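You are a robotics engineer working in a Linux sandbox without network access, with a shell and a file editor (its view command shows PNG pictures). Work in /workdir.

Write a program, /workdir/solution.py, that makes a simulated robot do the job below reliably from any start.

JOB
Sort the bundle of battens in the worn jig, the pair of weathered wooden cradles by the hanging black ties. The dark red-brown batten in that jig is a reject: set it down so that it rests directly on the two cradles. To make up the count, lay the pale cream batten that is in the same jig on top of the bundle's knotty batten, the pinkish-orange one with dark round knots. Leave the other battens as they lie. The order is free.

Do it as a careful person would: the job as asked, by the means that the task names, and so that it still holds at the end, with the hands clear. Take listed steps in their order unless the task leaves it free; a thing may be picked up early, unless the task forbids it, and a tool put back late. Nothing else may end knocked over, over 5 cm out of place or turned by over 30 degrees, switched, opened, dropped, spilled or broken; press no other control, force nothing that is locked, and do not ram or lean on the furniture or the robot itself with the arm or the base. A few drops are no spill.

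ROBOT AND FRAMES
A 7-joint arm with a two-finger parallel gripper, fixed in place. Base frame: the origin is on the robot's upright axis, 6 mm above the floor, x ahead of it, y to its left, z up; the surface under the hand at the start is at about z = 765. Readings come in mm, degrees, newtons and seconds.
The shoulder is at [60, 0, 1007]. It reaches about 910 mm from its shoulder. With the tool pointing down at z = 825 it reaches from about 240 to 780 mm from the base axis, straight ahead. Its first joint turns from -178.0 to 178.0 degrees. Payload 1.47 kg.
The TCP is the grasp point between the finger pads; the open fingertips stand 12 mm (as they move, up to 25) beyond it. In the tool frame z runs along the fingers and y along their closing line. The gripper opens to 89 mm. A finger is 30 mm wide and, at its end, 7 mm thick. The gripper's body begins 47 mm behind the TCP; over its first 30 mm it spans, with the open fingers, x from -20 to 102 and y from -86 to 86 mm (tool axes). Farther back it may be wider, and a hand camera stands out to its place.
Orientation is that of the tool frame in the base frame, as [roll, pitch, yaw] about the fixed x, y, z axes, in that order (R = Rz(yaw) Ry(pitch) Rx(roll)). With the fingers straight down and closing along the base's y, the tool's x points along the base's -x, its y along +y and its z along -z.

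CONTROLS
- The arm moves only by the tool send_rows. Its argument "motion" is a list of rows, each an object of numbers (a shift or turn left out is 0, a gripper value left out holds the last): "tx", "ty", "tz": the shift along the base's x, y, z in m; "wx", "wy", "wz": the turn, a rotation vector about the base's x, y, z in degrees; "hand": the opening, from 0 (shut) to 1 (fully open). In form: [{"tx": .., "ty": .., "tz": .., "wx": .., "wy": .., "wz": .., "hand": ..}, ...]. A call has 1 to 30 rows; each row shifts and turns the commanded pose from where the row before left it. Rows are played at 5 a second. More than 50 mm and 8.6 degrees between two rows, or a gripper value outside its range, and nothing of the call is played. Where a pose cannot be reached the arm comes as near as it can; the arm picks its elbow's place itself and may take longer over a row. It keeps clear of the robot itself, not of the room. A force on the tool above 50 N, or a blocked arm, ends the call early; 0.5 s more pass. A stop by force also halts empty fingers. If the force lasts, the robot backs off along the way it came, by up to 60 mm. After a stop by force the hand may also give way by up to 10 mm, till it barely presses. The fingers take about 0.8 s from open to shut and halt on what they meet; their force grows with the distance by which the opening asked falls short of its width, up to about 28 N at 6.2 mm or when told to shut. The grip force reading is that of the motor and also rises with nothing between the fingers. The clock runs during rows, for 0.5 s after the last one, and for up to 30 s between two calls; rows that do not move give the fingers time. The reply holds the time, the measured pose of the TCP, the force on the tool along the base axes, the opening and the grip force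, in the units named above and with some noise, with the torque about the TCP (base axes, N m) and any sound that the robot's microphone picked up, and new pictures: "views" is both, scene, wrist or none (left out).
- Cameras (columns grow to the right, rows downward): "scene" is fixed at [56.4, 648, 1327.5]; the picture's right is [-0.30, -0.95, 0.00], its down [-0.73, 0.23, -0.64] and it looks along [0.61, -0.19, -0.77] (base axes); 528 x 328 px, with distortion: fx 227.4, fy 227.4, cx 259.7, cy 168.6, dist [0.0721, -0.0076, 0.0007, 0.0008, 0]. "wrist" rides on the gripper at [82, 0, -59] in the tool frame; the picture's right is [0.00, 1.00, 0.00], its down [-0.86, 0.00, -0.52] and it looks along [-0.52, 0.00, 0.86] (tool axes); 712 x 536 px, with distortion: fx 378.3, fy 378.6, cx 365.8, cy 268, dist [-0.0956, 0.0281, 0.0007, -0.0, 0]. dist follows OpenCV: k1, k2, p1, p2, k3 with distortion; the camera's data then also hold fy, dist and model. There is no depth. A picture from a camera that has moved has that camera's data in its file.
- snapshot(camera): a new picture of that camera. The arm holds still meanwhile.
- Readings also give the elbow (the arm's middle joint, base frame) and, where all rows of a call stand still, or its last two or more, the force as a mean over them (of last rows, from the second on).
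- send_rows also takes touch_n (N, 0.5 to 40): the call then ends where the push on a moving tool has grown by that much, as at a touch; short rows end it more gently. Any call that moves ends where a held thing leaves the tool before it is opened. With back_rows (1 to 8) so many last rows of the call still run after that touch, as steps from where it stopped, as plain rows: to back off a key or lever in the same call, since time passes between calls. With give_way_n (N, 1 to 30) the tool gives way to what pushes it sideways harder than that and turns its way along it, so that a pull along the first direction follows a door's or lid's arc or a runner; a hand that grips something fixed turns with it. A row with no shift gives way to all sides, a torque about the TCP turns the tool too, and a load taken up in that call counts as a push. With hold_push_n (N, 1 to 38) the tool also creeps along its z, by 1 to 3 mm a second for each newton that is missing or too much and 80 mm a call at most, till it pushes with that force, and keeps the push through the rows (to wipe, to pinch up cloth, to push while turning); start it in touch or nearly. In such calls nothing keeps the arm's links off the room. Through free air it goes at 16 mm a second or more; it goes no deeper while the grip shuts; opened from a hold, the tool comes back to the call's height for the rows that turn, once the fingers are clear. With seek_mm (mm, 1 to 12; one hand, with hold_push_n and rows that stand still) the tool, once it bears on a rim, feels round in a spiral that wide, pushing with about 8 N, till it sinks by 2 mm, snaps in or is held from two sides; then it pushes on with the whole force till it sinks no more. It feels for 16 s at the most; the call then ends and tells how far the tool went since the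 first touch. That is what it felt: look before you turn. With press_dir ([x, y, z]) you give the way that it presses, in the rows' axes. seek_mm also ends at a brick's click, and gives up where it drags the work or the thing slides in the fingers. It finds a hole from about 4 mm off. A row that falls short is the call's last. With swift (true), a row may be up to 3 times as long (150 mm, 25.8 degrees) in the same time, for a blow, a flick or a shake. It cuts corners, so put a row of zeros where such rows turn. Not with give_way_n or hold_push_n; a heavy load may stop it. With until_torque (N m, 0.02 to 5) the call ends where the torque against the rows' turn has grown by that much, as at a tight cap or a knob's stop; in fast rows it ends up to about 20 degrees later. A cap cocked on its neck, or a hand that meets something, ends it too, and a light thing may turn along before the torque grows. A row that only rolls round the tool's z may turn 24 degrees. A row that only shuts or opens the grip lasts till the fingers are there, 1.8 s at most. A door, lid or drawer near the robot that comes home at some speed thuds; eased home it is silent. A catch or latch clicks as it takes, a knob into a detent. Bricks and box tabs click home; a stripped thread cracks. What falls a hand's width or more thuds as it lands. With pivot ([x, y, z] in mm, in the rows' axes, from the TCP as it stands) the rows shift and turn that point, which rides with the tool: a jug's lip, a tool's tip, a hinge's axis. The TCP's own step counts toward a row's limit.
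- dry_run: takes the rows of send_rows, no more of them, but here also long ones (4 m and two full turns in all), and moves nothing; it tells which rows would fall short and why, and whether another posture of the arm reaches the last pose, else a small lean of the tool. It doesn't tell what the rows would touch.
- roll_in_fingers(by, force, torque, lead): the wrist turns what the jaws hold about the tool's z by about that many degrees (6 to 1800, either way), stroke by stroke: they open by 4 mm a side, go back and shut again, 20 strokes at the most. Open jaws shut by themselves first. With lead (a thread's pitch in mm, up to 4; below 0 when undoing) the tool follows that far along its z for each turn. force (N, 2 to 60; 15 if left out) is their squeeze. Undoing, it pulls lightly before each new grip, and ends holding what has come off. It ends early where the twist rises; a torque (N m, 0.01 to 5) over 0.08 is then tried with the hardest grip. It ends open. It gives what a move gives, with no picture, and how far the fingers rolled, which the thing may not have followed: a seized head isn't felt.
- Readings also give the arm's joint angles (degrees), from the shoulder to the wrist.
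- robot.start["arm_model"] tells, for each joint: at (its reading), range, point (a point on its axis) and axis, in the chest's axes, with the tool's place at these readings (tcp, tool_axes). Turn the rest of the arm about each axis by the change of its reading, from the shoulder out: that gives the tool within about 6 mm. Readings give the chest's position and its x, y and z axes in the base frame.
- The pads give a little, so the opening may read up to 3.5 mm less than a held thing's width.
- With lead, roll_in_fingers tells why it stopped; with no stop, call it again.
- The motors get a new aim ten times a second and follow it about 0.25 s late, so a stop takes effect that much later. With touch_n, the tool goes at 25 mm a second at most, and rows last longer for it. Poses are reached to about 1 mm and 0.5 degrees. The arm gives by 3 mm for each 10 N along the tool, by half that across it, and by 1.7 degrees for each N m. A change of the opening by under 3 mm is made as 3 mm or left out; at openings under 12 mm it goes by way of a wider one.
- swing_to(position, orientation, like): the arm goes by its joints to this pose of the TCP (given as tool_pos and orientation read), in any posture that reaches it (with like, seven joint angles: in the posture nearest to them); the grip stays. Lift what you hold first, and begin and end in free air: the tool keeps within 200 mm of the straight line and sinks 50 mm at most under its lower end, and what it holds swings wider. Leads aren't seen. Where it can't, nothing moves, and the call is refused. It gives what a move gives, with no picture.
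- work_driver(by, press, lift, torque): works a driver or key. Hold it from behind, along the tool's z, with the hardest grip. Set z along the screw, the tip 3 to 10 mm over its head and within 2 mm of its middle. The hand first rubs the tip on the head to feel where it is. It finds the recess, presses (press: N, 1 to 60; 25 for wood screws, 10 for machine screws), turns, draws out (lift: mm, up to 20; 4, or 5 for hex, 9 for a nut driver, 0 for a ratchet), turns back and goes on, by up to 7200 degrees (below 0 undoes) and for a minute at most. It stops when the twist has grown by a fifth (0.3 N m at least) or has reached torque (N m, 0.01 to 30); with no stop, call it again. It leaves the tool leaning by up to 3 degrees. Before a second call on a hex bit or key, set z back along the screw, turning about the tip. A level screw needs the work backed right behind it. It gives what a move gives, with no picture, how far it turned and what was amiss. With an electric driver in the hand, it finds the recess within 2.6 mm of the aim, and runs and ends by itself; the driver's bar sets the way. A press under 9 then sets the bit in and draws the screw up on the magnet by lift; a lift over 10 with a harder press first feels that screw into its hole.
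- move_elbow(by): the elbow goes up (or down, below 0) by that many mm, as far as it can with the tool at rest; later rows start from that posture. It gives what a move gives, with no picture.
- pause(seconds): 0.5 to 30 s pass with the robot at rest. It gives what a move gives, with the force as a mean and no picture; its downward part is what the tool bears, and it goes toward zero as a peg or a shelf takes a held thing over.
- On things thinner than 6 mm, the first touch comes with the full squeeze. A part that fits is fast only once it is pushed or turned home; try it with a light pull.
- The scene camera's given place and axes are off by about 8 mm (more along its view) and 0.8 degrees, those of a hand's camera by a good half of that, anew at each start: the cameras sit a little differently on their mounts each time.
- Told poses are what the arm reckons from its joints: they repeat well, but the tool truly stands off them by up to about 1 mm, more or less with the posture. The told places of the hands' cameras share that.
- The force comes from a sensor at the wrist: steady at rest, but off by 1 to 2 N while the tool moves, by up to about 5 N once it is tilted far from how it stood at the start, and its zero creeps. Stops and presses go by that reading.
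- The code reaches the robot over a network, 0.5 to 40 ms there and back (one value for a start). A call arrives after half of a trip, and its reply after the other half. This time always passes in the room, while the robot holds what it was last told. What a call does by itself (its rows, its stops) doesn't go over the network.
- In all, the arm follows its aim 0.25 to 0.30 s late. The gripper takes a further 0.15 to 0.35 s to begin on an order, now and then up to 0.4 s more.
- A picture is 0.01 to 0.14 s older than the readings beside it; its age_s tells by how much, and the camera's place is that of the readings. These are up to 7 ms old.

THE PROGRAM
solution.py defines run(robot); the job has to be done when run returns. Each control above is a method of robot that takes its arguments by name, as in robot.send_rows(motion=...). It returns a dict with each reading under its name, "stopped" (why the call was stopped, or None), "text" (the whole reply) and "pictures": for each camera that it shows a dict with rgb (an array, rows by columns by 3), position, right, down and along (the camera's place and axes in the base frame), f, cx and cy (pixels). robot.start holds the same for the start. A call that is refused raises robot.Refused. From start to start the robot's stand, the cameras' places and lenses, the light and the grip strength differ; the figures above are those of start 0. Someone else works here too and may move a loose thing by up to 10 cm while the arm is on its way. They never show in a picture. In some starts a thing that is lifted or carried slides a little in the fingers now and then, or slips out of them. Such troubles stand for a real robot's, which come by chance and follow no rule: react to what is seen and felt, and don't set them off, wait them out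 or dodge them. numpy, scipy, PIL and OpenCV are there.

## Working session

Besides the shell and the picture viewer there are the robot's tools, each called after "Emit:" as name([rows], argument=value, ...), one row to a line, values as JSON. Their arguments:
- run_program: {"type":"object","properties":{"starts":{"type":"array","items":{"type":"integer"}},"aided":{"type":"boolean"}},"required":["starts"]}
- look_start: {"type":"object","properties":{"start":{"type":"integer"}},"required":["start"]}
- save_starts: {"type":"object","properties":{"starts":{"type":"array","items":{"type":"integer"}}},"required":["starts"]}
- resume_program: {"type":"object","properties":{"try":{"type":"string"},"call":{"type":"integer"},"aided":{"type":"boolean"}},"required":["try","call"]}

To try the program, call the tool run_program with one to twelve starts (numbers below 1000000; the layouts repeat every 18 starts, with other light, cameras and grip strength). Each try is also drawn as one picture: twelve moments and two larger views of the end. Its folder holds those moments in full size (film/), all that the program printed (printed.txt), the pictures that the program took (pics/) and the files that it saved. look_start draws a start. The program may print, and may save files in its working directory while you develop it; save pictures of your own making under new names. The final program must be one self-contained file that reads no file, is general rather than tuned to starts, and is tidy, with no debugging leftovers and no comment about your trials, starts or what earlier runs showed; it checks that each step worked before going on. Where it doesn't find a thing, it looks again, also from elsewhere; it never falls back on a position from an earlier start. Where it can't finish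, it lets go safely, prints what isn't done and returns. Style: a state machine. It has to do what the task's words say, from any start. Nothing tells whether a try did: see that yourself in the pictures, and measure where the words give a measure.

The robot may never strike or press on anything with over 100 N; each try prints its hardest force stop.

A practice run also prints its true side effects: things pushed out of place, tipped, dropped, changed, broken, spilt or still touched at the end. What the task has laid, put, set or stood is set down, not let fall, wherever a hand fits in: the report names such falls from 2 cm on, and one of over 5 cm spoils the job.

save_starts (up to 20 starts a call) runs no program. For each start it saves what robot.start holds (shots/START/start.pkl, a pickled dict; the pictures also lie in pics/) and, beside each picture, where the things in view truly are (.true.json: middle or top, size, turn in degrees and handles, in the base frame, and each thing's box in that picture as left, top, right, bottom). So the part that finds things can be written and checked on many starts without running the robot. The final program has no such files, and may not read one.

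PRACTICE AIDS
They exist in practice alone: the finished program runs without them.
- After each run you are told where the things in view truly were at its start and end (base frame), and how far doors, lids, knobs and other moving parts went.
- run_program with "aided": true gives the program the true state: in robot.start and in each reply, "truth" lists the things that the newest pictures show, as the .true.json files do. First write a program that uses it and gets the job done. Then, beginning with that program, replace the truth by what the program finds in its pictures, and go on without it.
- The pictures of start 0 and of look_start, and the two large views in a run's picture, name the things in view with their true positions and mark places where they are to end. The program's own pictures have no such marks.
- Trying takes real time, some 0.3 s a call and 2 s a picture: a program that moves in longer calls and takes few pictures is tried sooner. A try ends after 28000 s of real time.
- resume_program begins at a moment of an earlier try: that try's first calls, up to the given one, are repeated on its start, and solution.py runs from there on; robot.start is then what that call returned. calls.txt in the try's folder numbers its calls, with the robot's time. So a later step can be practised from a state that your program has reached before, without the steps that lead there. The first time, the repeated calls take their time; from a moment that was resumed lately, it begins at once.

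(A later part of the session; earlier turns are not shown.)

View /workdir/dbg/s0.png

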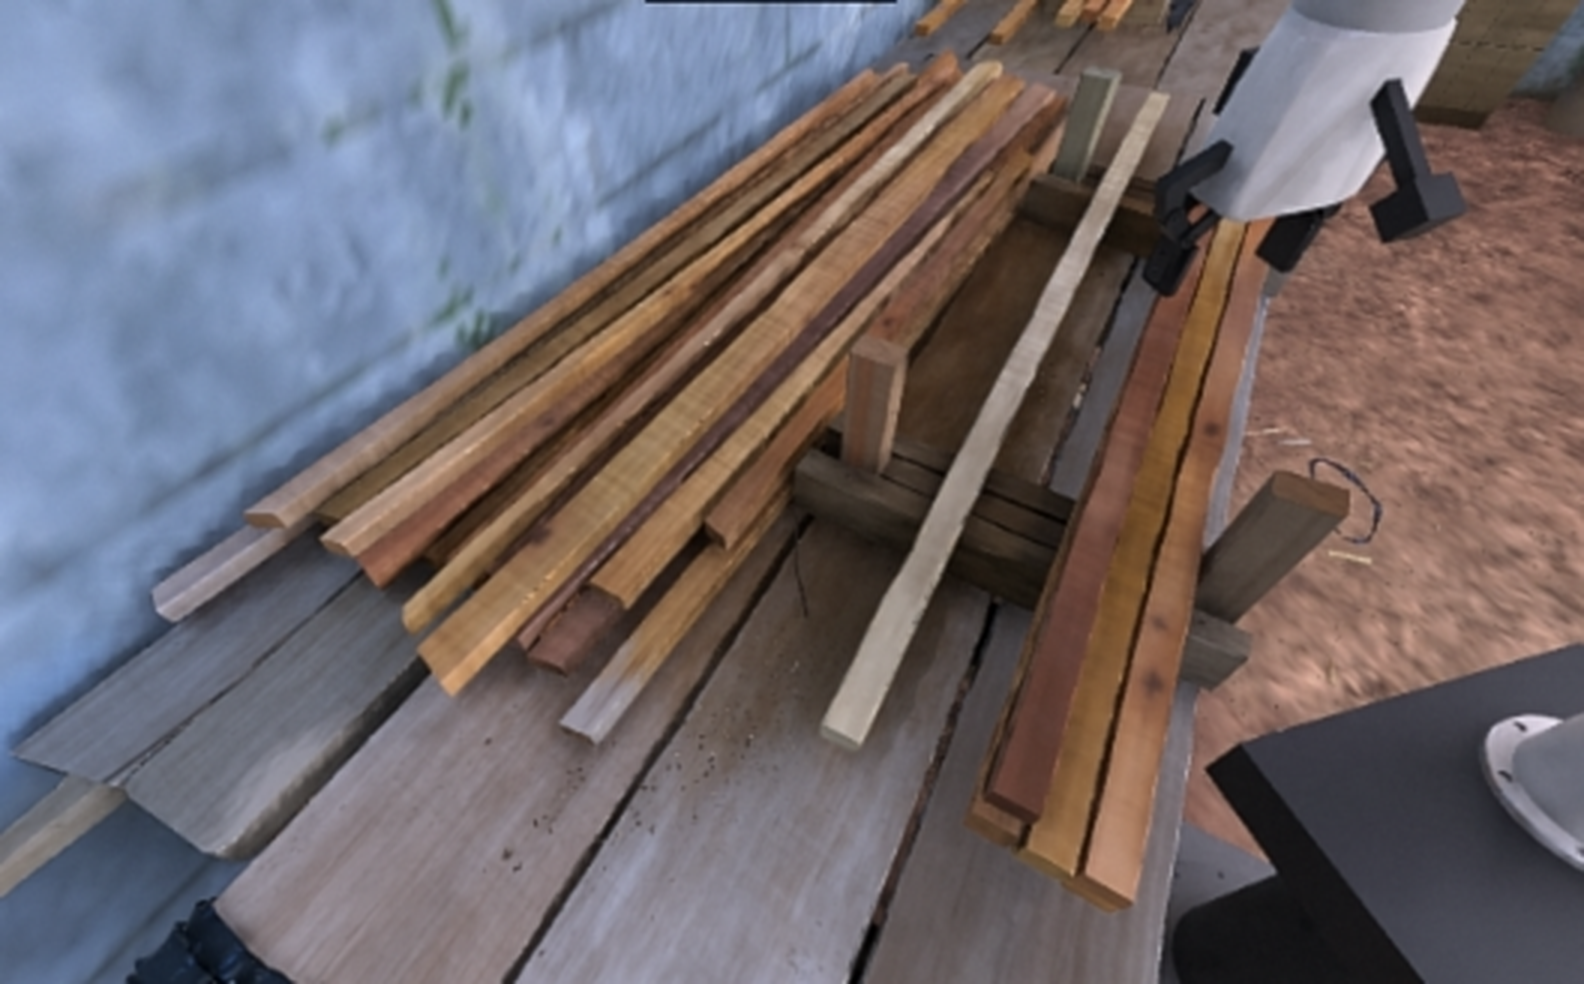

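View /workdir/dbg/scenes0.png

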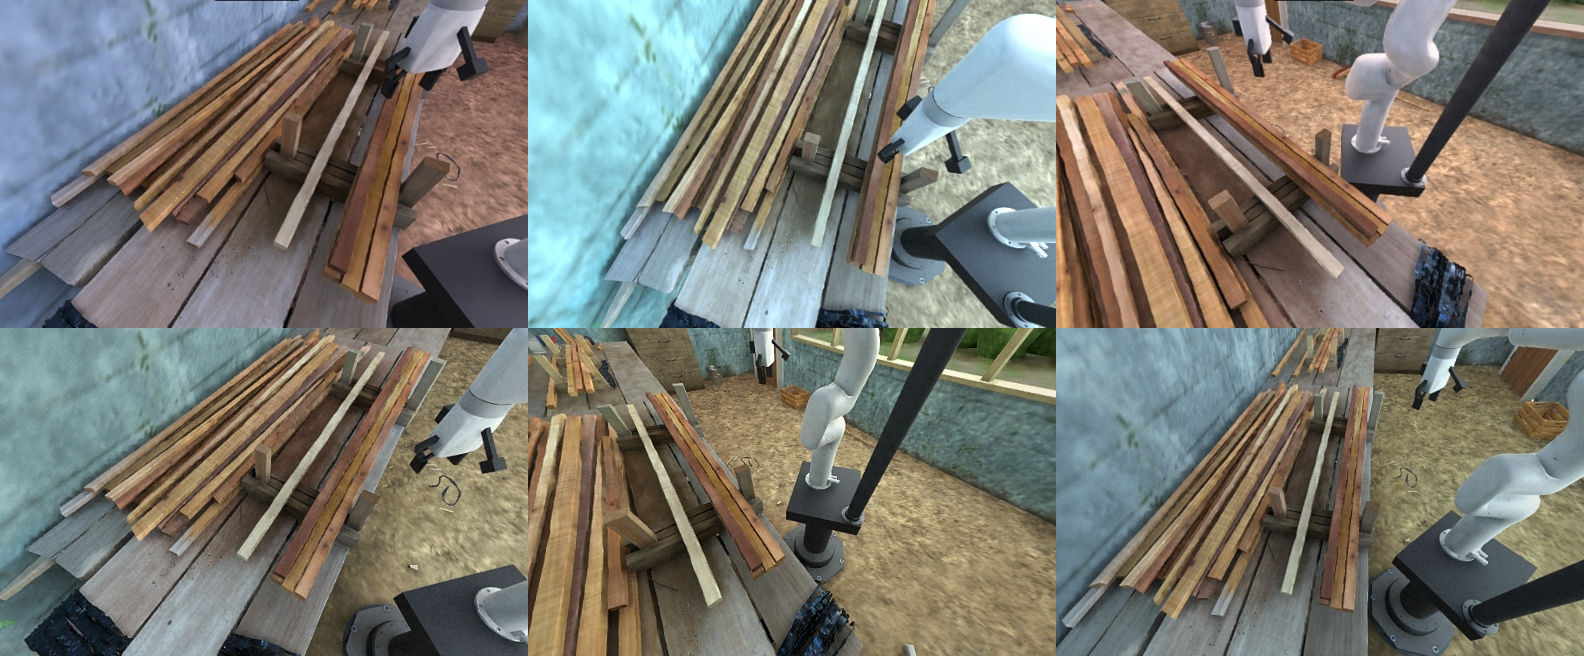

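View /workdir/dbg/wrists0.png

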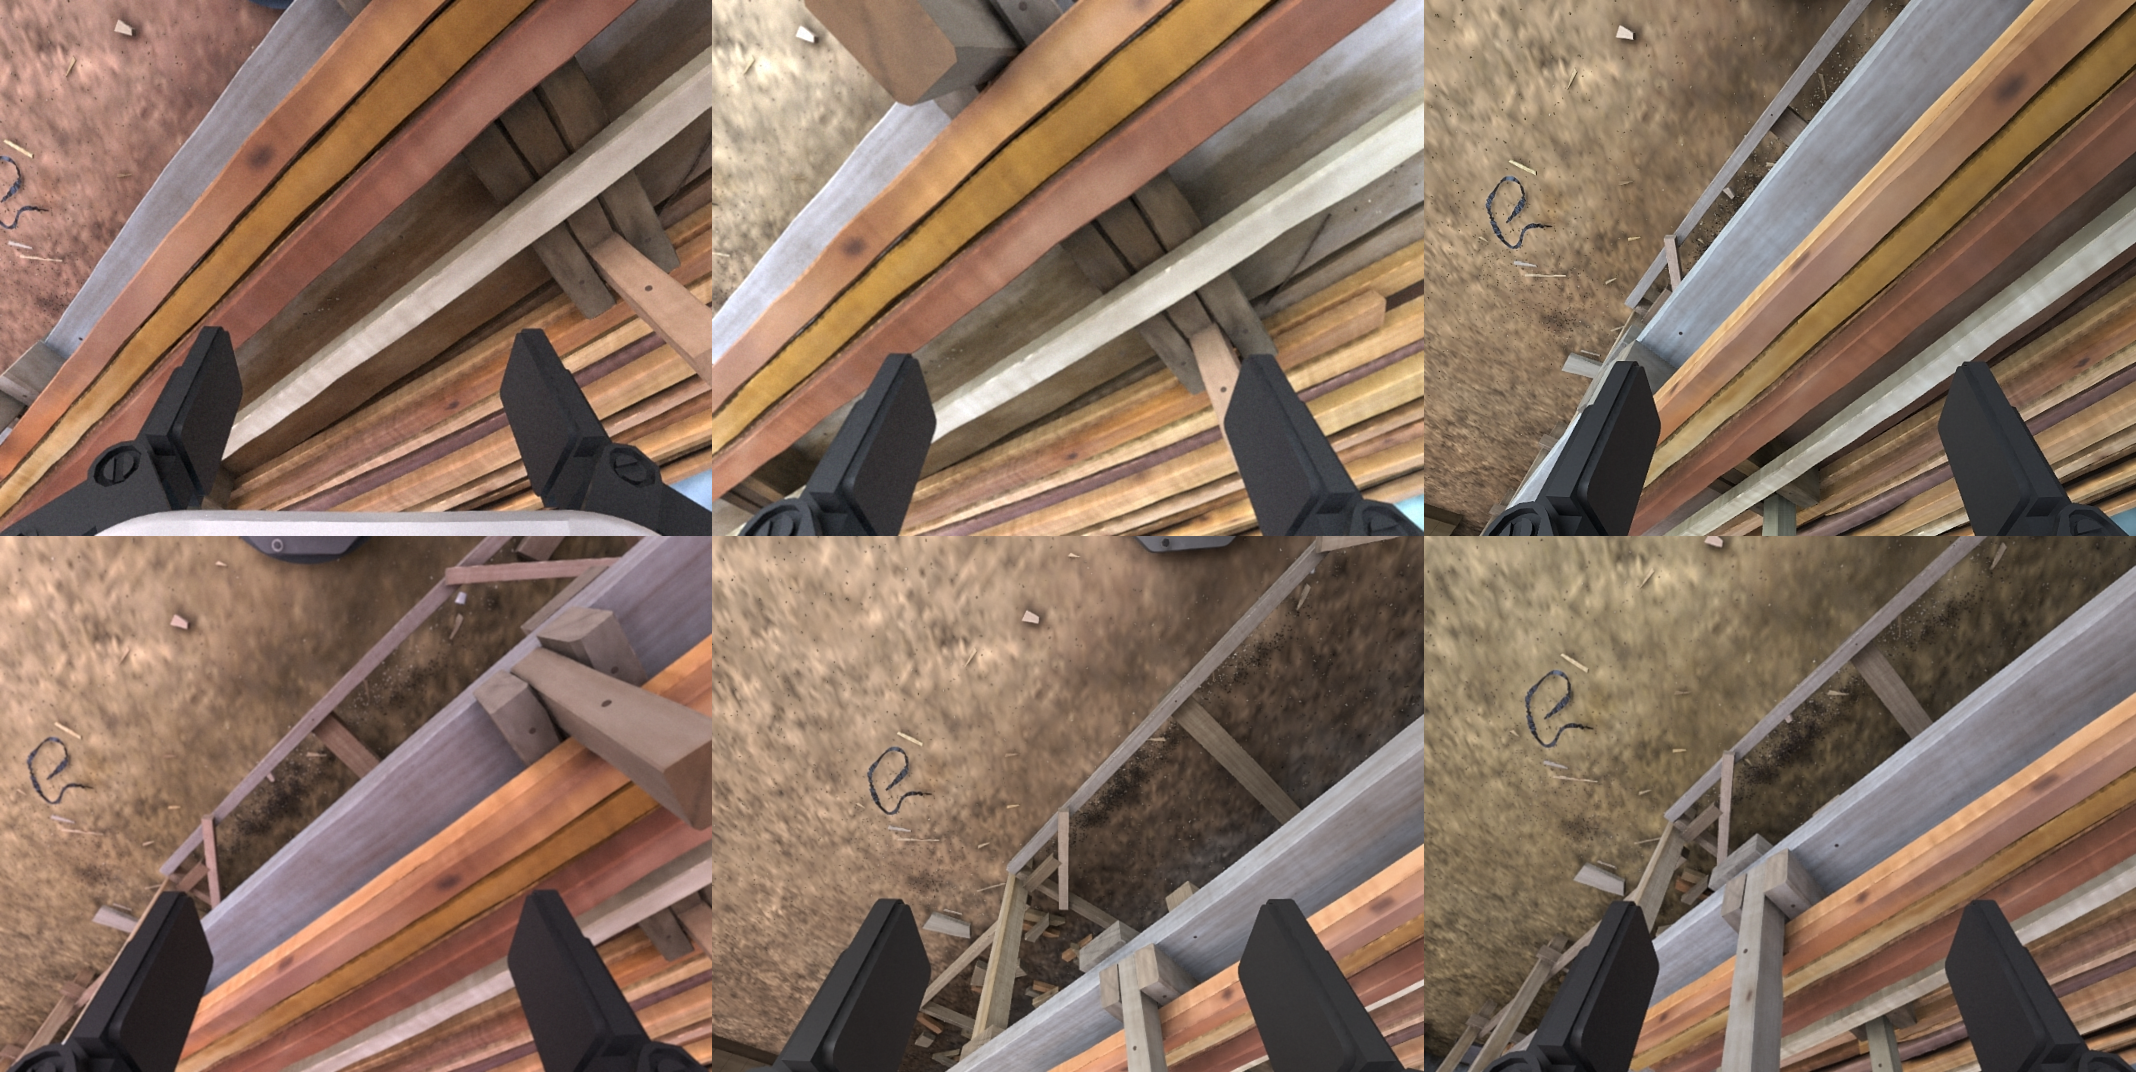

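View /workdir/dbg/scenes1.png

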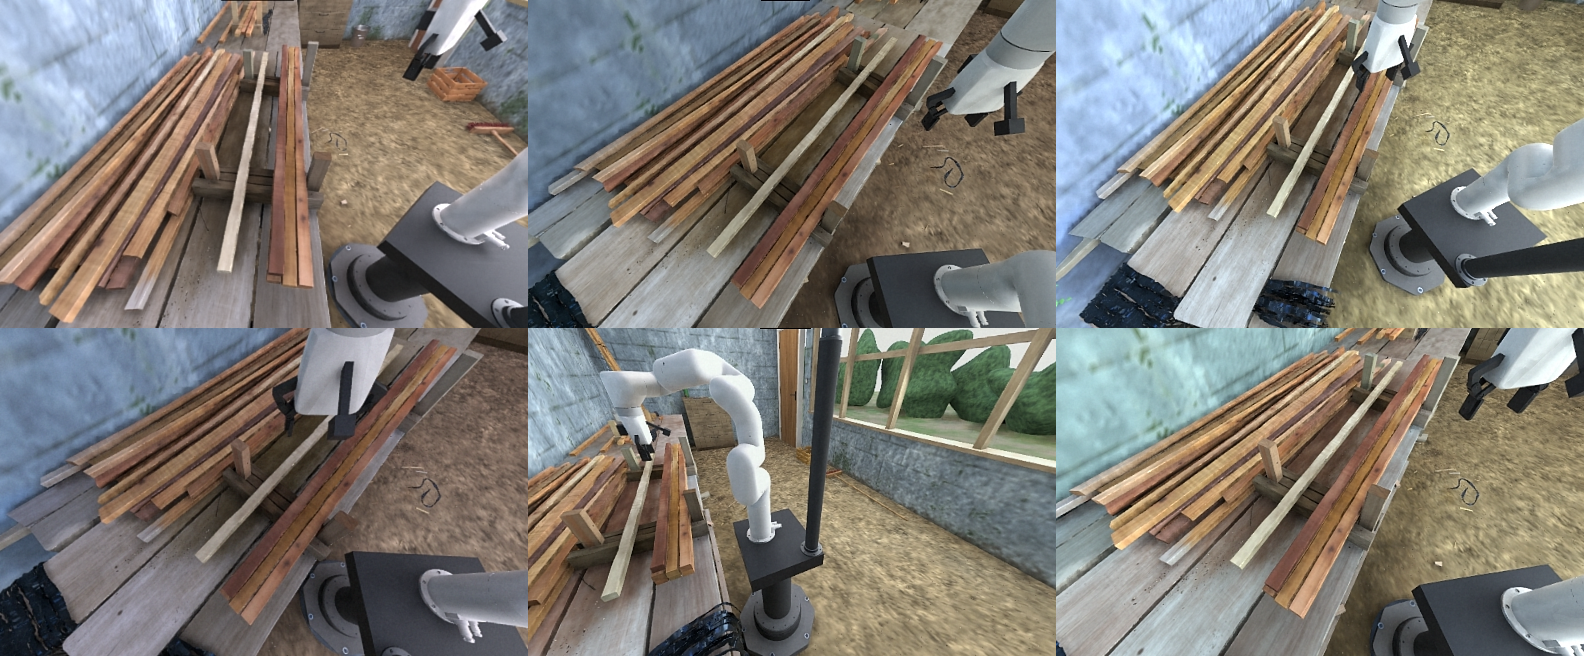

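View /workdir/dbg/scenes2.png

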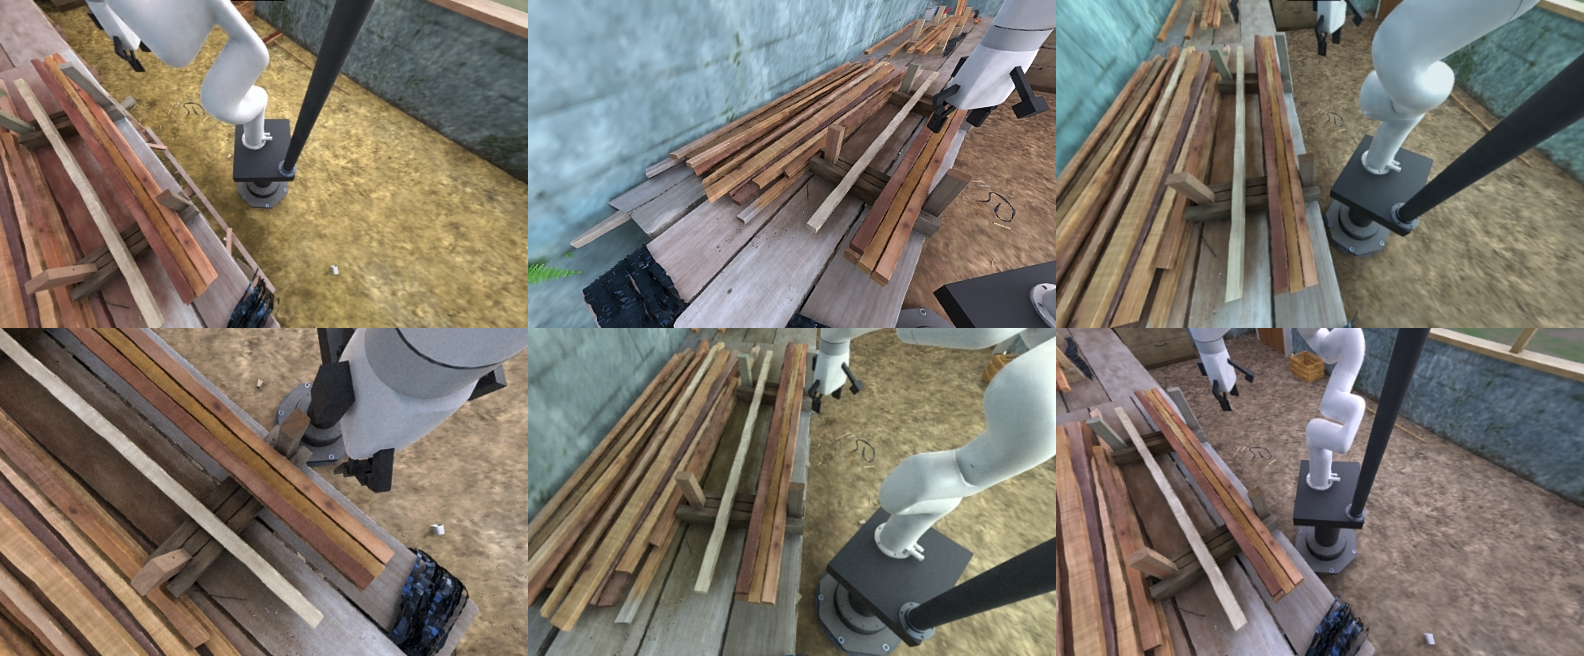

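```bash
cd /workdir; python3 -c "
import pickle,numpy as np
np.set_printoptions(precision=3,suppress=True,linewidth=200)
for s in range(18):
    st=pickle.load(open(f'shots/{s}/start.pkl','rb'))
    for c in ('scene','wrist'):
        p=st['pictures'][c]
        print(s,c,p['rgb'].shape,p['position']-(np.array(st['tool_pos']) if c=='wrist' else 0),p['along'],p['f'],p['cx'],p['cy'],p.get('dist'),p.get('model'))
    print('   ',st['chest position'],st['joint angles'])
"
```

```text
0 scene (328, 528, 3) [  56.4  648.  1327.5] [ 0.611 -0.191 -0.768] 227.4 259.7 168.6 [ 0.072 -0.008  0.001  0.001  0.   ] radial
0 wrist (536, 712, 3) [-81.7  -1.7  57.5] [ 0.516  0.001 -0.856] 378.3 365.8 268.0 [-0.096  0.028  0.001 -0.     0.   ] radial
    [0.1, 0.2, 1007.1] [65.1, -16.1, -31.4, 119.0, -8.6, 75.0, -143.1]
1 scene (328, 528, 3) [ 402.9  648.1 1487.5] [ 0.277 -0.174 -0.945] 206.2 259.7 168.6 [ 0.072 -0.008  0.001  0.001  0.   ] radial
1 wrist (536, 712, 3) [-86.   -1.2  65.2] [ 0.517 -0.001 -0.856] 378.3 365.8 268.0 [-0.096  0.028  0.001 -0.     0.   ] radial
    [-0.1, -0.2, 1007.0] [36.1, 1.3, 2.4, 104.2, -0.1, 74.6, -141.4]
2 scene (328, 528, 3) [ 220.8  642.1 1326.3] [ 0.068 -0.63  -0.774] 196.4 259.7 168.6 [ 0.072 -0.008  0.001  0.001  0.   ] radial
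2 wrist (536, 712, 3) [-86.3  -1.5  64.6] [ 0.518  0.001 -0.855] 378.3 365.8 268.0 [-0.096  0.028  0.001 -0.     0.   ] radial
    [0.2, -0.1, 1007.1] [-83.9, -48.2, 57.7, 117.2, 39.2, 92.8, 145.1]
3 scene (328, 528, 3) [  56.   648.4 1491.5] [ 0.573 -0.153 -0.805] 253.3 259.7 168.6 [ 0.072 -0.008  0.001  0.001  0.   ] radial
3 wrist (536, 712, 3) [-86.1  -1.8  64.8] [ 0.518  0.001 -0.855] 378.3 365.8 268.0 [-0.096  0.028  0.001 -0.     0.   ] radial
    [-0.1, 0.1, 1006.8] [72.9, -35.7, -38.0, 130.6, -21.4, 79.6, -135.4]
4 scene (328, 528, 3) [  51.7  643.3 1337.4] [ 0.162 -0.637 -0.753] 180.3 259.7 168.6 [ 0.072 -0.008  0.001  0.001  0.   ] radial
4 wrist (536, 712, 3) [-86.1  -1.4  64.9] [ 0.517  0.    -0.856] 378.3 365.8 268.0 [-0.096  0.028  0.001 -0.     0.   ] radial
    [-0.1, -0.1, 1007.1] [-35.7, -14.0, -1.8, 114.9, -0.4, 79.2, 142.6]
5 scene (328, 528, 3) [  55.5  646.  1488.1] [ 0.52  -0.377 -0.766] 211.3 259.7 168.6 [ 0.072 -0.008  0.001  0.001  0.   ] radial
5 wrist (536, 712, 3) [-86.4  -1.3  65.2] [ 0.518 -0.    -0.855] 378.3 365.8 268.0 [-0.096  0.028  0.001 -0.     0.   ] radial
    [0.1, 0.2, 1007.0] [-40.7, -6.3, 16.6, 106.1, 1.8, 79.9, 155.6]
6 scene (328, 528, 3) [ 225.   645.7 1333.3] [ 0.484 -0.41  -0.773] 194.6 259.7 168.6 [ 0.072 -0.008  0.001  0.001  0.   ] radial
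6 wrist (536, 712, 3) [-86.2  -1.6  65.1] [ 0.517  0.002 -0.856] 378.3 365.8 268.0 [-0.096  0.028  0.001 -0.     0.   ] radial
    [-0.0, 0.1, 1006.9] [64.2, -51.2, -45.5, 122.1, -34.0, 97.5, -153.3]
7 scene (328, 528, 3) [  55.2  499.6 1495.8] [ 0.496 -0.043 -0.867] 223.1 259.7 168.6 [ 0.072 -0.008  0.001  0.001  0.   ] radial
7 wrist (536, 712, 3) [-86.2  -1.5  64.8] [ 0.518  0.001 -0.856] 378.3 365.8 268.0 [-0.096  0.028  0.001 -0.     0.   ] radial
    [-0.1, -0.1, 1007.0] [68.0, -34.6, -33.3, 116.2, -18.3, 93.7, -141.7]
8 scene (328, 528, 3) [  54.7  647.6 1496. ] [ 0.456 -0.232 -0.859] 209.6 259.7 168.6 [ 0.072 -0.008  0.001  0.001  0.   ] radial
8 wrist (536, 712, 3) [-86.2  -1.6  64.8] [ 0.517 -0.    -0.856] 378.3 365.8 268.0 [-0.096  0.028  0.001 -0.     0.   ] radial
    [-0.1, 0.1, 1007.2] [37.0, -4.1, 0.0, 95.8, 0.0, 88.2, -143.1]
9 scene (328, 528, 3) [  54.5  500.1 1321.6] [ 0.432  0.01  -0.902] 182.1 259.7 168.6 [ 0.072 -0.008  0.001  0.001  0.   ] radial
9 wrist (536, 712, 3) [-86.3  -1.9  64.8] [ 0.519  0.003 -0.855] 378.3 365.8 268.0 [-0.096  0.028  0.001 -0.     0.   ] radial
    [0.0, -0.0, 1007.1] [55.0, 0.5, 1.6, 98.3, -0.1, 81.1, -123.5]
10 scene (328, 528, 3) [ 216.3  641.8 1339.8] [-0.356 -0.776 -0.521] 192.3 259.7 168.6 [ 0.072 -0.008  0.001  0.001  0.   ] radial
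10 wrist (536, 712, 3) [-86.2  -0.8  64.9] [ 0.518 -0.002 -0.855] 378.3 365.8 268.0 [-0.096  0.028  0.001 -0.     0.   ] radial
    [-0.0, -0.0, 1007.1] [-38.4, 1.6, -3.2, 100.2, 0.2, 78.2, 138.7]
11 scene (328, 528, 3) [  56.3  498.9 1327.3] [ 0.603 -0.105 -0.791] 208.8 259.7 168.6 [ 0.072 -0.008  0.001  0.001  0.   ] radial
11 wrist (536, 712, 3) [-85.5  -1.6  63.5] [ 0.518  0.    -0.855] 378.3 365.8 268.0 [-0.096  0.028  0.001 -0.     0.   ] radial
    [0.0, 0.1, 1006.8] [68.7, -36.2, -34.6, 121.5, -19.5, 89.7, -140.2]
12 scene (328, 528, 3) [  50.   495.9 1500.7] [-0.005 -0.394 -0.919] 171.2 259.7 168.6 [ 0.072 -0.008  0.001  0.001  0.   ] radial
12 wrist (536, 712, 3) [-86.4  -1.5  64.6] [ 0.518  0.002 -0.855] 378.3 365.8 268.0 [-0.096  0.028  0.001 -0.     0.   ] radial
    [-0.1, -0.0, 1007.0] [-92.7, -46.0, 50.3, 111.6, 34.3, 99.9, 133.9]
13 scene (328, 528, 3) [  57.4  648.4 1342.2] [ 0.706 -0.16  -0.69 ] 211.6 259.7 168.6 [ 0.072 -0.008  0.001  0.001  0.   ] radial
13 wrist (536, 712, 3) [-86.2  -1.5  64.7] [ 0.518  0.001 -0.856] 378.3 365.8 268.0 [-0.096  0.028  0.001 -0.     0.   ] radial
    [-0.1, 0.1, 1007.1] [66.2, -23.5, -29.6, 119.4, -11.5, 81.4, -139.6]
14 scene (328, 528, 3) [  52.9  495.2 1333.6] [ 0.276 -0.458 -0.845] 171.2 259.7 168.6 [ 0.072 -0.008  0.001  0.001  0.   ] radial
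14 wrist (536, 712, 3) [-86.4  -1.6  65. ] [ 0.516  0.002 -0.857] 378.3 365.8 268.0 [-0.096  0.028  0.001 -0.     0.   ] radial
    [-0.2, 0.0, 1006.9] [-84.1, -44.8, 43.4, 125.4, 28.9, 90.4, 129.9]
15 scene (328, 528, 3) [ 399.8  499.  1325.7] [-0.016 -0.095 -0.995] 233.8 259.7 168.6 [ 0.072 -0.008  0.001  0.001  0.   ] radial
15 wrist (536, 712, 3) [-86.   -1.5  64.7] [ 0.516 -0.001 -0.857] 378.3 365.8 268.0 [-0.096  0.028  0.001 -0.     0.   ] radial
    [0.0, 0.2, 1007.1] [60.7, -4.5, 0.4, 112.5, 0.1, 72.0, -119.0]
16 scene (328, 528, 3) [  54.2  495.7 1490.3] [ 0.402 -0.41  -0.818] 246.3 259.7 168.6 [ 0.072 -0.008  0.001  0.001  0.   ] radial
16 wrist (536, 712, 3) [-86.2  -1.6  64.9] [ 0.517  0.001 -0.856] 378.3 365.8 268.0 [-0.096  0.028  0.001 -0.     0.   ] radial
    [0.1, -0.0, 1007.0] [-40.0, -16.3, 25.3, 120.6, 7.2, 74.3, 162.4]
17 scene (328, 528, 3) [  50.4  643.9 1496.9] [ 0.034 -0.58  -0.814] 207.8 259.7 168.6 [ 0.072 -0.008  0.001  0.001  0.   ] radial
17 wrist (536, 712, 3) [-86.1  -1.5  65. ] [ 0.516  0.001 -0.857] 378.3 365.8 268.0 [-0.096  0.028  0.001 -0.     0.   ] radial
    [0.0, 0.1, 1006.9] [65.0, -51.2, -45.3, 121.1, -34.1, 98.5, -153.0]
```

```bash
cd /workdir; cat > solution.py <<'E'
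import numpy as np, pickle
from scipy.spatial.transform import Rotation as Rot
UP=np.array([0,0,1.])
def rot_of(r): return Rot.from_euler('xyz',r['orientation'],degrees=True).as_matrix()
def tool_frame(u,lean):
    a=np.radians(lean)
    z=-UP*np.cos(a)+u*np.sin(a); x=u*np.cos(a)+UP*np.sin(a)
    return np.column_stack([x,np.cross(z,x),z])
class Arm:
    def __init__(s,robot): s.r=robot; s.last=robot.start; s.log=[]
    def rows(s,p,R,step=40,turn=7):
        d=np.array(p)-s.last['tool_pos']; w=Rot.from_matrix(R@rot_of(s.last).T).as_rotvec(degrees=True)
        n=int(max(1,np.ceil(np.linalg.norm(d)/step),np.ceil(np.linalg.norm(w)/turn)))
        return [dict(zip(('tx','ty','tz','wx','wy','wz'),map(float,[*(d/n/1000),*(w/n)])))]*n
    def move(s,p,R,step=40,turn=7,**k):
        rows=s.rows(p,R,step,turn)
        while rows:
            s.last=s.r.send_rows(motion=rows[:30],**k); rows=rows[30:]
            if s.last['stopped']: print('stopped',s.last['stopped']); break
        return s.last
    def look(s,tag,cam='wrist'):
        s.last=s.r.snapshot(camera=cam); s.log.append((tag,s.last))
def run(robot):
    a=Arm(robot)
    T={t['name']:t for t in robot.start['truth']}
    j=T['worn bundling jig']; c=np.array(j['top'],float); y=np.radians(j['yaw']); u=np.array([np.cos(y),np.sin(y),0]); v=np.cross(UP,u)
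    p=np.array(a.last['tool_pos']); p[2]=1150
    a.move(p,rot_of(a.last))
    R=tool_frame(u,31)
    tgt=c-40*v+UP*330
    d=robot.dry_run(motion=a.rows(tgt,R,4000,720)); print(d)
    a.last=robot.swing_to(position=list(map(float,tgt)),orientation=list(map(float,Rot.from_matrix(R).as_euler('xyz',degrees=True))),like=[10,-10,0,110,0,80,50])
    print(a.last['text'])
    a.look('mid'); a.look('sc','scene')
    for tag,du,dv,dz,lean in [('near',-350,-40,330,31),('nearend',-500,-40,300,20),('midv',0,-170,330,31),('far',100,-40,330,55),('low',0,0,150,31),('low0',0,-50,150,0)]:
        tgt=c+du*u+dv*v+UP*dz; R=tool_frame(u,lean)
        print(tag,robot.dry_run(motion=a.rows(tgt,R,4000,720)))
        a.move(tgt,R); print(np.round(np.array(a.last['tool_pos'])-tgt,1),a.last['joint angles'],a.last['wrist_force'],a.last['torque'])
        a.look(tag)
    print(robot.dry_run(motion=a.rows(c+300*v+UP*50,R,100,720)))
    pickle.dump(a.log,open('log.pkl','wb'))
E
```

```text
(no output)
```

Emit:
run_program(starts=[0], aided=true)

```text
start 0: the program crashed; ended at 6 s after 5 calls; force stops 0; side effects: none; picture: runs/002_start0/film.png
truly, at the start (base frame, mm): dark heartwood batten middle [588.0, 28.0, 879.0], turned -45.0 degrees; worn bundling jig top [624.0, 64.0, 825.0], turned -45.0 degrees; pale sapwood batten middle [670.0, 110.0, 835.0], turned -45.0 degrees; knotty batten middle [549.0, -29.0, 857.0], turned -46.0 degrees; wooden batten middle [585.0, 27.0, 857.0], turned -46.0 degrees; wooden batten middle [570.0, -3.0, 857.0], turned -46.0 degrees; wooden batten middle [572.0, -6.0, 835.0], turned -46.0 degrees; wooden batten middle [598.0, 14.0, 835.0], turned -46.0 degrees; wooden batten middle [546.0, -26.0, 835.0], turned -46.0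 degrees; wooden batten middle [737.0, 342.0, 797.0], turned -49.0 degrees; bark splinter middle [424.0, 518.0, 766.0], turned -45.0 degrees; wooden batten middle [765.0, 256.0, 797.0], turned -48.0 degrees
truly, at the end (base frame, mm): dark heartwood batten middle [588.0, 28.0, 879.0], turned -45.0 degrees; worn bundling jig top [624.0, 64.0, 825.0], turned -45.0 degrees; pale sapwood batten middle [670.0, 110.0, 835.0], turned -45.0 degrees; knotty batten middle [549.0, -29.0, 857.0], turned -46.0 degrees; wooden batten middle [585.0, 27.0, 857.0], turned -46.0 degrees; wooden batten middle [570.0, -3.0, 857.0], turned -46.0 degrees; wooden batten middle [598.0, 14.0, 835.0], turned -46.0 degrees; wooden batten middle [572.0, -6.0, 835.0], turned -46.0 degrees; wooden batten middle [546.0, -26.0, 835.0], turned -46.0 degrees
 137.0 mm and 76.0 degrees; another posture of the arm reaches the last pose)', 'would fall short': 'row 1 (row 1: joint 7 at its end (1 is at the shoulder); short by 137.0 mm and 76.0 degrees; another posture of the arm reaches the last pose)', 'truth': [{'name': 'dark heartwood batten', 'centre': [588.0, 28.0, 879.0], 'size': [1267.0, 32.0, 22.0], 'yaw': -45.0, 'tilt': 0, 'foot_top_z': [868.0, 890.0]}, {'name': 'worn bundling jig', 'top': [624.0, 64.0, 825.0], 'size': [1360.0, 220.0], 'yaw': -45.0}, {'name': 'pale sapwood batten', 'centre': [670.0, 110.0, 835.0], 'size': [1259.0, 32.0, 22.0], 'yaw': -45.0, 'tilt': 0, 'foot_top_z': [824.0, 846.0]}, {'name': 'knotty batten', 'centre': [549.0, -29.0, 857.0], 'size': [1314.0, 32.0, 22.0], 'yaw': -46.0, 'tilt': 0, 'foot_top_z': [846.0, 868.0]}, {'name': 'wooden batten', 'centre': [585.0, 27.0, 857.0], 'size': [1283.0, 32.0, 22.0], 'yaw': -46.0, 'tilt': 0, 'foot_top_z': [846.0, 868.0]}, {'name':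 'wooden batten', 'centre': [570.0, -3.0, 857.0], 'size': [1313.0, 32.0, 22.0], 'yaw': -46.0, 'tilt': 0, 'foot_top_z': [846.0, 868.0]}, {'name': 'wooden batten', 'centre': [572.0, -6.0, 835.0], 'size': [1306.0, 32.0, 22.0], 'yaw': -46.0, 'tilt': 0, 'foot_top_z': [824.0, 846.0]}, {'name': 'wooden batten', 'centre': [598.0, 14.0, 835.0], 'size': [1310.0, 32.0, 22.0], 'yaw': -46.0, 'tilt': 0, 'foot_top_z': [824.0, 846.0]}, {'name': 'wooden batten', 'centre': [546.0, -26.0, 835.0], 'size': [1302.0, 32.0, 22.0], 'yaw': -46.0, 'tilt': 0, 'foot_top_z': [824.0, 846.0]}], 'pictures': {}}
clock: 6.0
tool_pos: [595.9, 35.4, 1154.7]
orientation: [-179.9, -31.0, -45.2]
wrist_force: [0.3, 0.0, 0.2]
torque: [-0.02, 0.05, -0.01]
grip_width: 88.8
grasp_force: 0.1
joint angles: [6.5, -2.1, 7.5, 97.0, -27.7, 70.2, 65.3]
elbow: [99.8, 11.1, 1301.9]
chest position: [0.1, 0.2, 1007.1]
chest axes: [[1.0, 0.0, 0.0], [0.0, 1.0, 0.0], [0.0, 0.0, 1.0]]
Traceback (most recent call last):
  File "solution.py", line 37, in run
    print(tag,robot.dry_run(motion=a.rows(tgt,R,4000,720)))
                                   ~~~~~~^^^^^^^^^^^^^^^^
  File "solution.py", line 12, in rows
    d=np.array(p)-s.last['tool_pos']; w=Rot.from_matrix(R@rot_of(s.last).T).as_rotvec(degrees=True)
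                  ~~~~~~^^^^^^^^^^^^
KeyError: 'tool_pos'
```

```bash
cd /workdir; python3 - <<'E'
s=open('solution.py').read()
s=s.replace("s.last=s.r.snapshot(camera=cam); s.log.append((tag,s.last))","q=s.r.snapshot(camera=cam); s.log.append((tag,{**s.last,**q}))")
s=s.replace("720)); print(d)","720)); print(d['text'],d.keys())").replace("720)))","720))['text'])")
open('solution.py','w').write(s)
E
cat runs/002_start0/calls.txt; ls runs/002_start0 runs/002_start0/*/
```

```text
1 1.1 s send_rows
2 1.2 s dry_run
3 6.0 s swing_to
4 6.0 s snapshot
5 6.0 s snapshot
runs/002_start0:
calls.txt
film
film.png
pics
printed.txt
solution.py

runs/002_start0/film/:
00_0s.png
01_0s.png
02_6s.png
03_6s.png
04_6s.png
05_6s.png
06_6s.png
07_6s.png
08_6s.png
09_6s.png
10_6s.png
11_6s.png

runs/002_start0/pics/:
000_scene.json
000_scene.png
000_wrist.json
000_wrist.png
005_wrist.json
005_wrist.png
006_scene.json
006_scene.png
```

Emit:
run_program(starts=[0], aided=true)

```text
start 0: the program ran to its end; ended at 20 s after 24 calls; force stops 0; side effects: none; picture: runs/003_start0/film.png
truly, at the start (base frame, mm): dark heartwood batten middle [588.0, 28.0, 879.0], turned -45.0 degrees; worn bundling jig top [624.0, 64.0, 825.0], turned -45.0 degrees; pale sapwood batten middle [670.0, 110.0, 835.0], turned -45.0 degrees; knotty batten middle [549.0, -29.0, 857.0], turned -46.0 degrees; wooden batten middle [585.0, 27.0, 857.0], turned -46.0 degrees; wooden batten middle [570.0, -3.0, 857.0], turned -46.0 degrees; wooden batten middle [572.0, -6.0, 835.0], turned -46.0 degrees; wooden batten middle [598.0, 14.0, 835.0], turned -46.0 degrees; wooden batten middle [546.0, -26.0, 835.0], turned -46.0 degrees; wooden batten middle [737.0, 342.0, 797.0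], turned -49.0 degrees; bark splinter middle [424.0, 518.0, 766.0], turned -45.0 degrees; wooden batten middle [765.0, 256.0, 797.0], turned -48.0 degrees
truly, at the end (base frame, mm): dark heartwood batten middle [588.0, 28.0, 879.0], turned -45.0 degrees; worn bundling jig top [624.0, 64.0, 825.0], turned -45.0 degrees; pale sapwood batten middle [670.0, 110.0, 835.0], turned -45.0 degrees; knotty batten middle [549.0, -29.0, 857.0], turned -46.0 degrees; wooden batten middle [585.0, 27.0, 857.0], turned -46.0 degrees; wooden batten middle [570.0, -3.0, 857.0], turned -46.0 degrees; wooden batten middle [598.0, 14.0, 835.0], turned -46.0 degrees; wooden batten middle [572.0, -6.0, 835.0], turned -46.0 degrees; wooden batten middle [546.0, -26.0, 835.0], turned -46.0 degrees; wooden batten middle [817.0, 178.0, 775.0], turned -48.0 degrees; wooden batten middle [765.0, 256.0, 797.0], turned -48.0 degrees; wooden batten middle [844.0, 240.0, 775.0], turned -49.0 degrees; wooden batten middle [854.0, 272.0, 797.0], turned -49.0 degrees; wooden batten middle [842.0, 330.0, 819.0], turned -48.0 degrees; wooden batten middle [737.0, 342.0, 797.0], turned -49.0 degrees
would fall short: row 1 (row 1: joint 7 at its end (1 is at the shoulder); short by 137.0 mm and 76.0 degrees; another posture of the arm reaches the last pose) dict_keys(['stopped', 'text', 'would fall short', 'truth', 'pictures'])
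clock: 6.0
tool_pos: [595.9, 35.4, 1154.7]
orientation: [-179.9, -31.0, -45.2]
wrist_force: [0.3, 0.0, 0.2]
torque: [-0.02, 0.05, -0.01]
grip_width: 88.8
grasp_force: 0.1
joint angles: [6.5, -2.1, 7.5, 97.0, -27.7, 70.2, 65.3]
elbow: [99.8, 11.1, 1301.9]
chest position: [0.1, 0.2, 1007.1]
chest axes: [[1.0, 0.0, 0.0], [0.0, 1.0, 0.0], [0.0, 0.0, 1.0]]
near every row is in reach
[-0.6  0.2  0.2] [21.9, -12.3, 35.2, 101.1, -23.6, 94.9, 100.3] [0.3, -0.5, 0.1] [0.03, 0.05, 0.0]
nearend every row is in reach
[0.1 0.7 0. ] [28.3, -1.5, 45.9, 92.5, -16.4, 98.3, 118.0] [0.3, -0.4, 0.0] [0.04, 0.03, 0.01]
midv every row is in reach
[-0.1  0.1 -0.5] [9.8, -22.6, -5.2, 117.4, -27.1, 66.3, 56.5] [-0.1, -0.2, 0.1] [0.02, 0.0, 0.02]
far every row is in reach
[-0.7 -1.   0.9] [6.4, 1.1, 1.9, 103.5, -56.6, 51.8, 80.9] [0.1, -0.3, -0.2] [-0.03, -0.02, 0.03]
low every row is in reach
[ 0.2  0.3 -0.5] [9.1, 8.3, 5.8, 112.6, -38.0, 48.7, 82.5] [0.2, -0.4, 0.2] [0.04, 0.03, 0.02]
low0 every row is in reach
[1.  0.3 0.7] [-1.8, 11.3, 5.3, 101.6, -1.0, 67.1, 48.6] [0.4, -0.1, 0.2] [0.01, 0.07, -0.01]
would fall short: row 3, 4 (row 3: the arm is stretched; short by 46.0 mm and 0.0 degrees; no clear posture reaches the last pose from here)
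```

```bash
cd /workdir; ls runs/003_start0 runs/003_start0/pics; cat runs/003_start0/calls.txt; python3 -c "
import pickle
from PIL import Image
L=pickle.load(open('runs/003_start0/log.pkl','rb'))
L=[l for l in L if 'wrist' in l[1]['pictures']]
for k,idx in enumerate([(0,1,2,3),(4,5,6)]):
    im=Image.new('RGB',(712*2,536*2))
    for i,j in enumerate(idx): im.paste(Image.fromarray(L[j][1]['pictures']['wrist']['rgb']),((i%2)*712,(i//2)*536))
    im.save(f'dbg/a{k}.png')
"
```

```text
runs/003_start0:
calls.txt
film
film.png
log.pkl
pics
printed.txt
solution.py

runs/003_start0/pics:
000_scene.json
000_scene.png
000_wrist.json
000_wrist.png
005_wrist.json
005_wrist.png
006_scene.json
006_scene.png
009_wrist.json
009_wrist.png
012_wrist.json
012_wrist.png
016_wrist.json
016_wrist.png
019_wrist.json
019_wrist.png
022_wrist.json
022_wrist.png
026_wrist.json
026_wrist.png
1 1.1 s send_rows
2 1.2 s dry_run
3 6.0 s swing_to
4 6.0 s snapshot
5 6.0 s snapshot
6 6.0 s dry_run
7 8.3 s send_rows
8 8.4 s snapshot
9 8.4 s dry_run
10 9.7 s send_rows
11 9.7 s snapshot
12 9.8 s dry_run
13 13.7 s send_rows
14 13.7 s snapshot
15 13.7 s dry_run
16 16.0 s send_rows
17 16.0 s snapshot
18 16.0 s dry_run
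19 18.5 s send_rows
20 18.6 s snapshot
21 18.6 s dry_run
22 20.1 s send_rows
23 20.1 s snapshot
24 20.1 s dry_run
```

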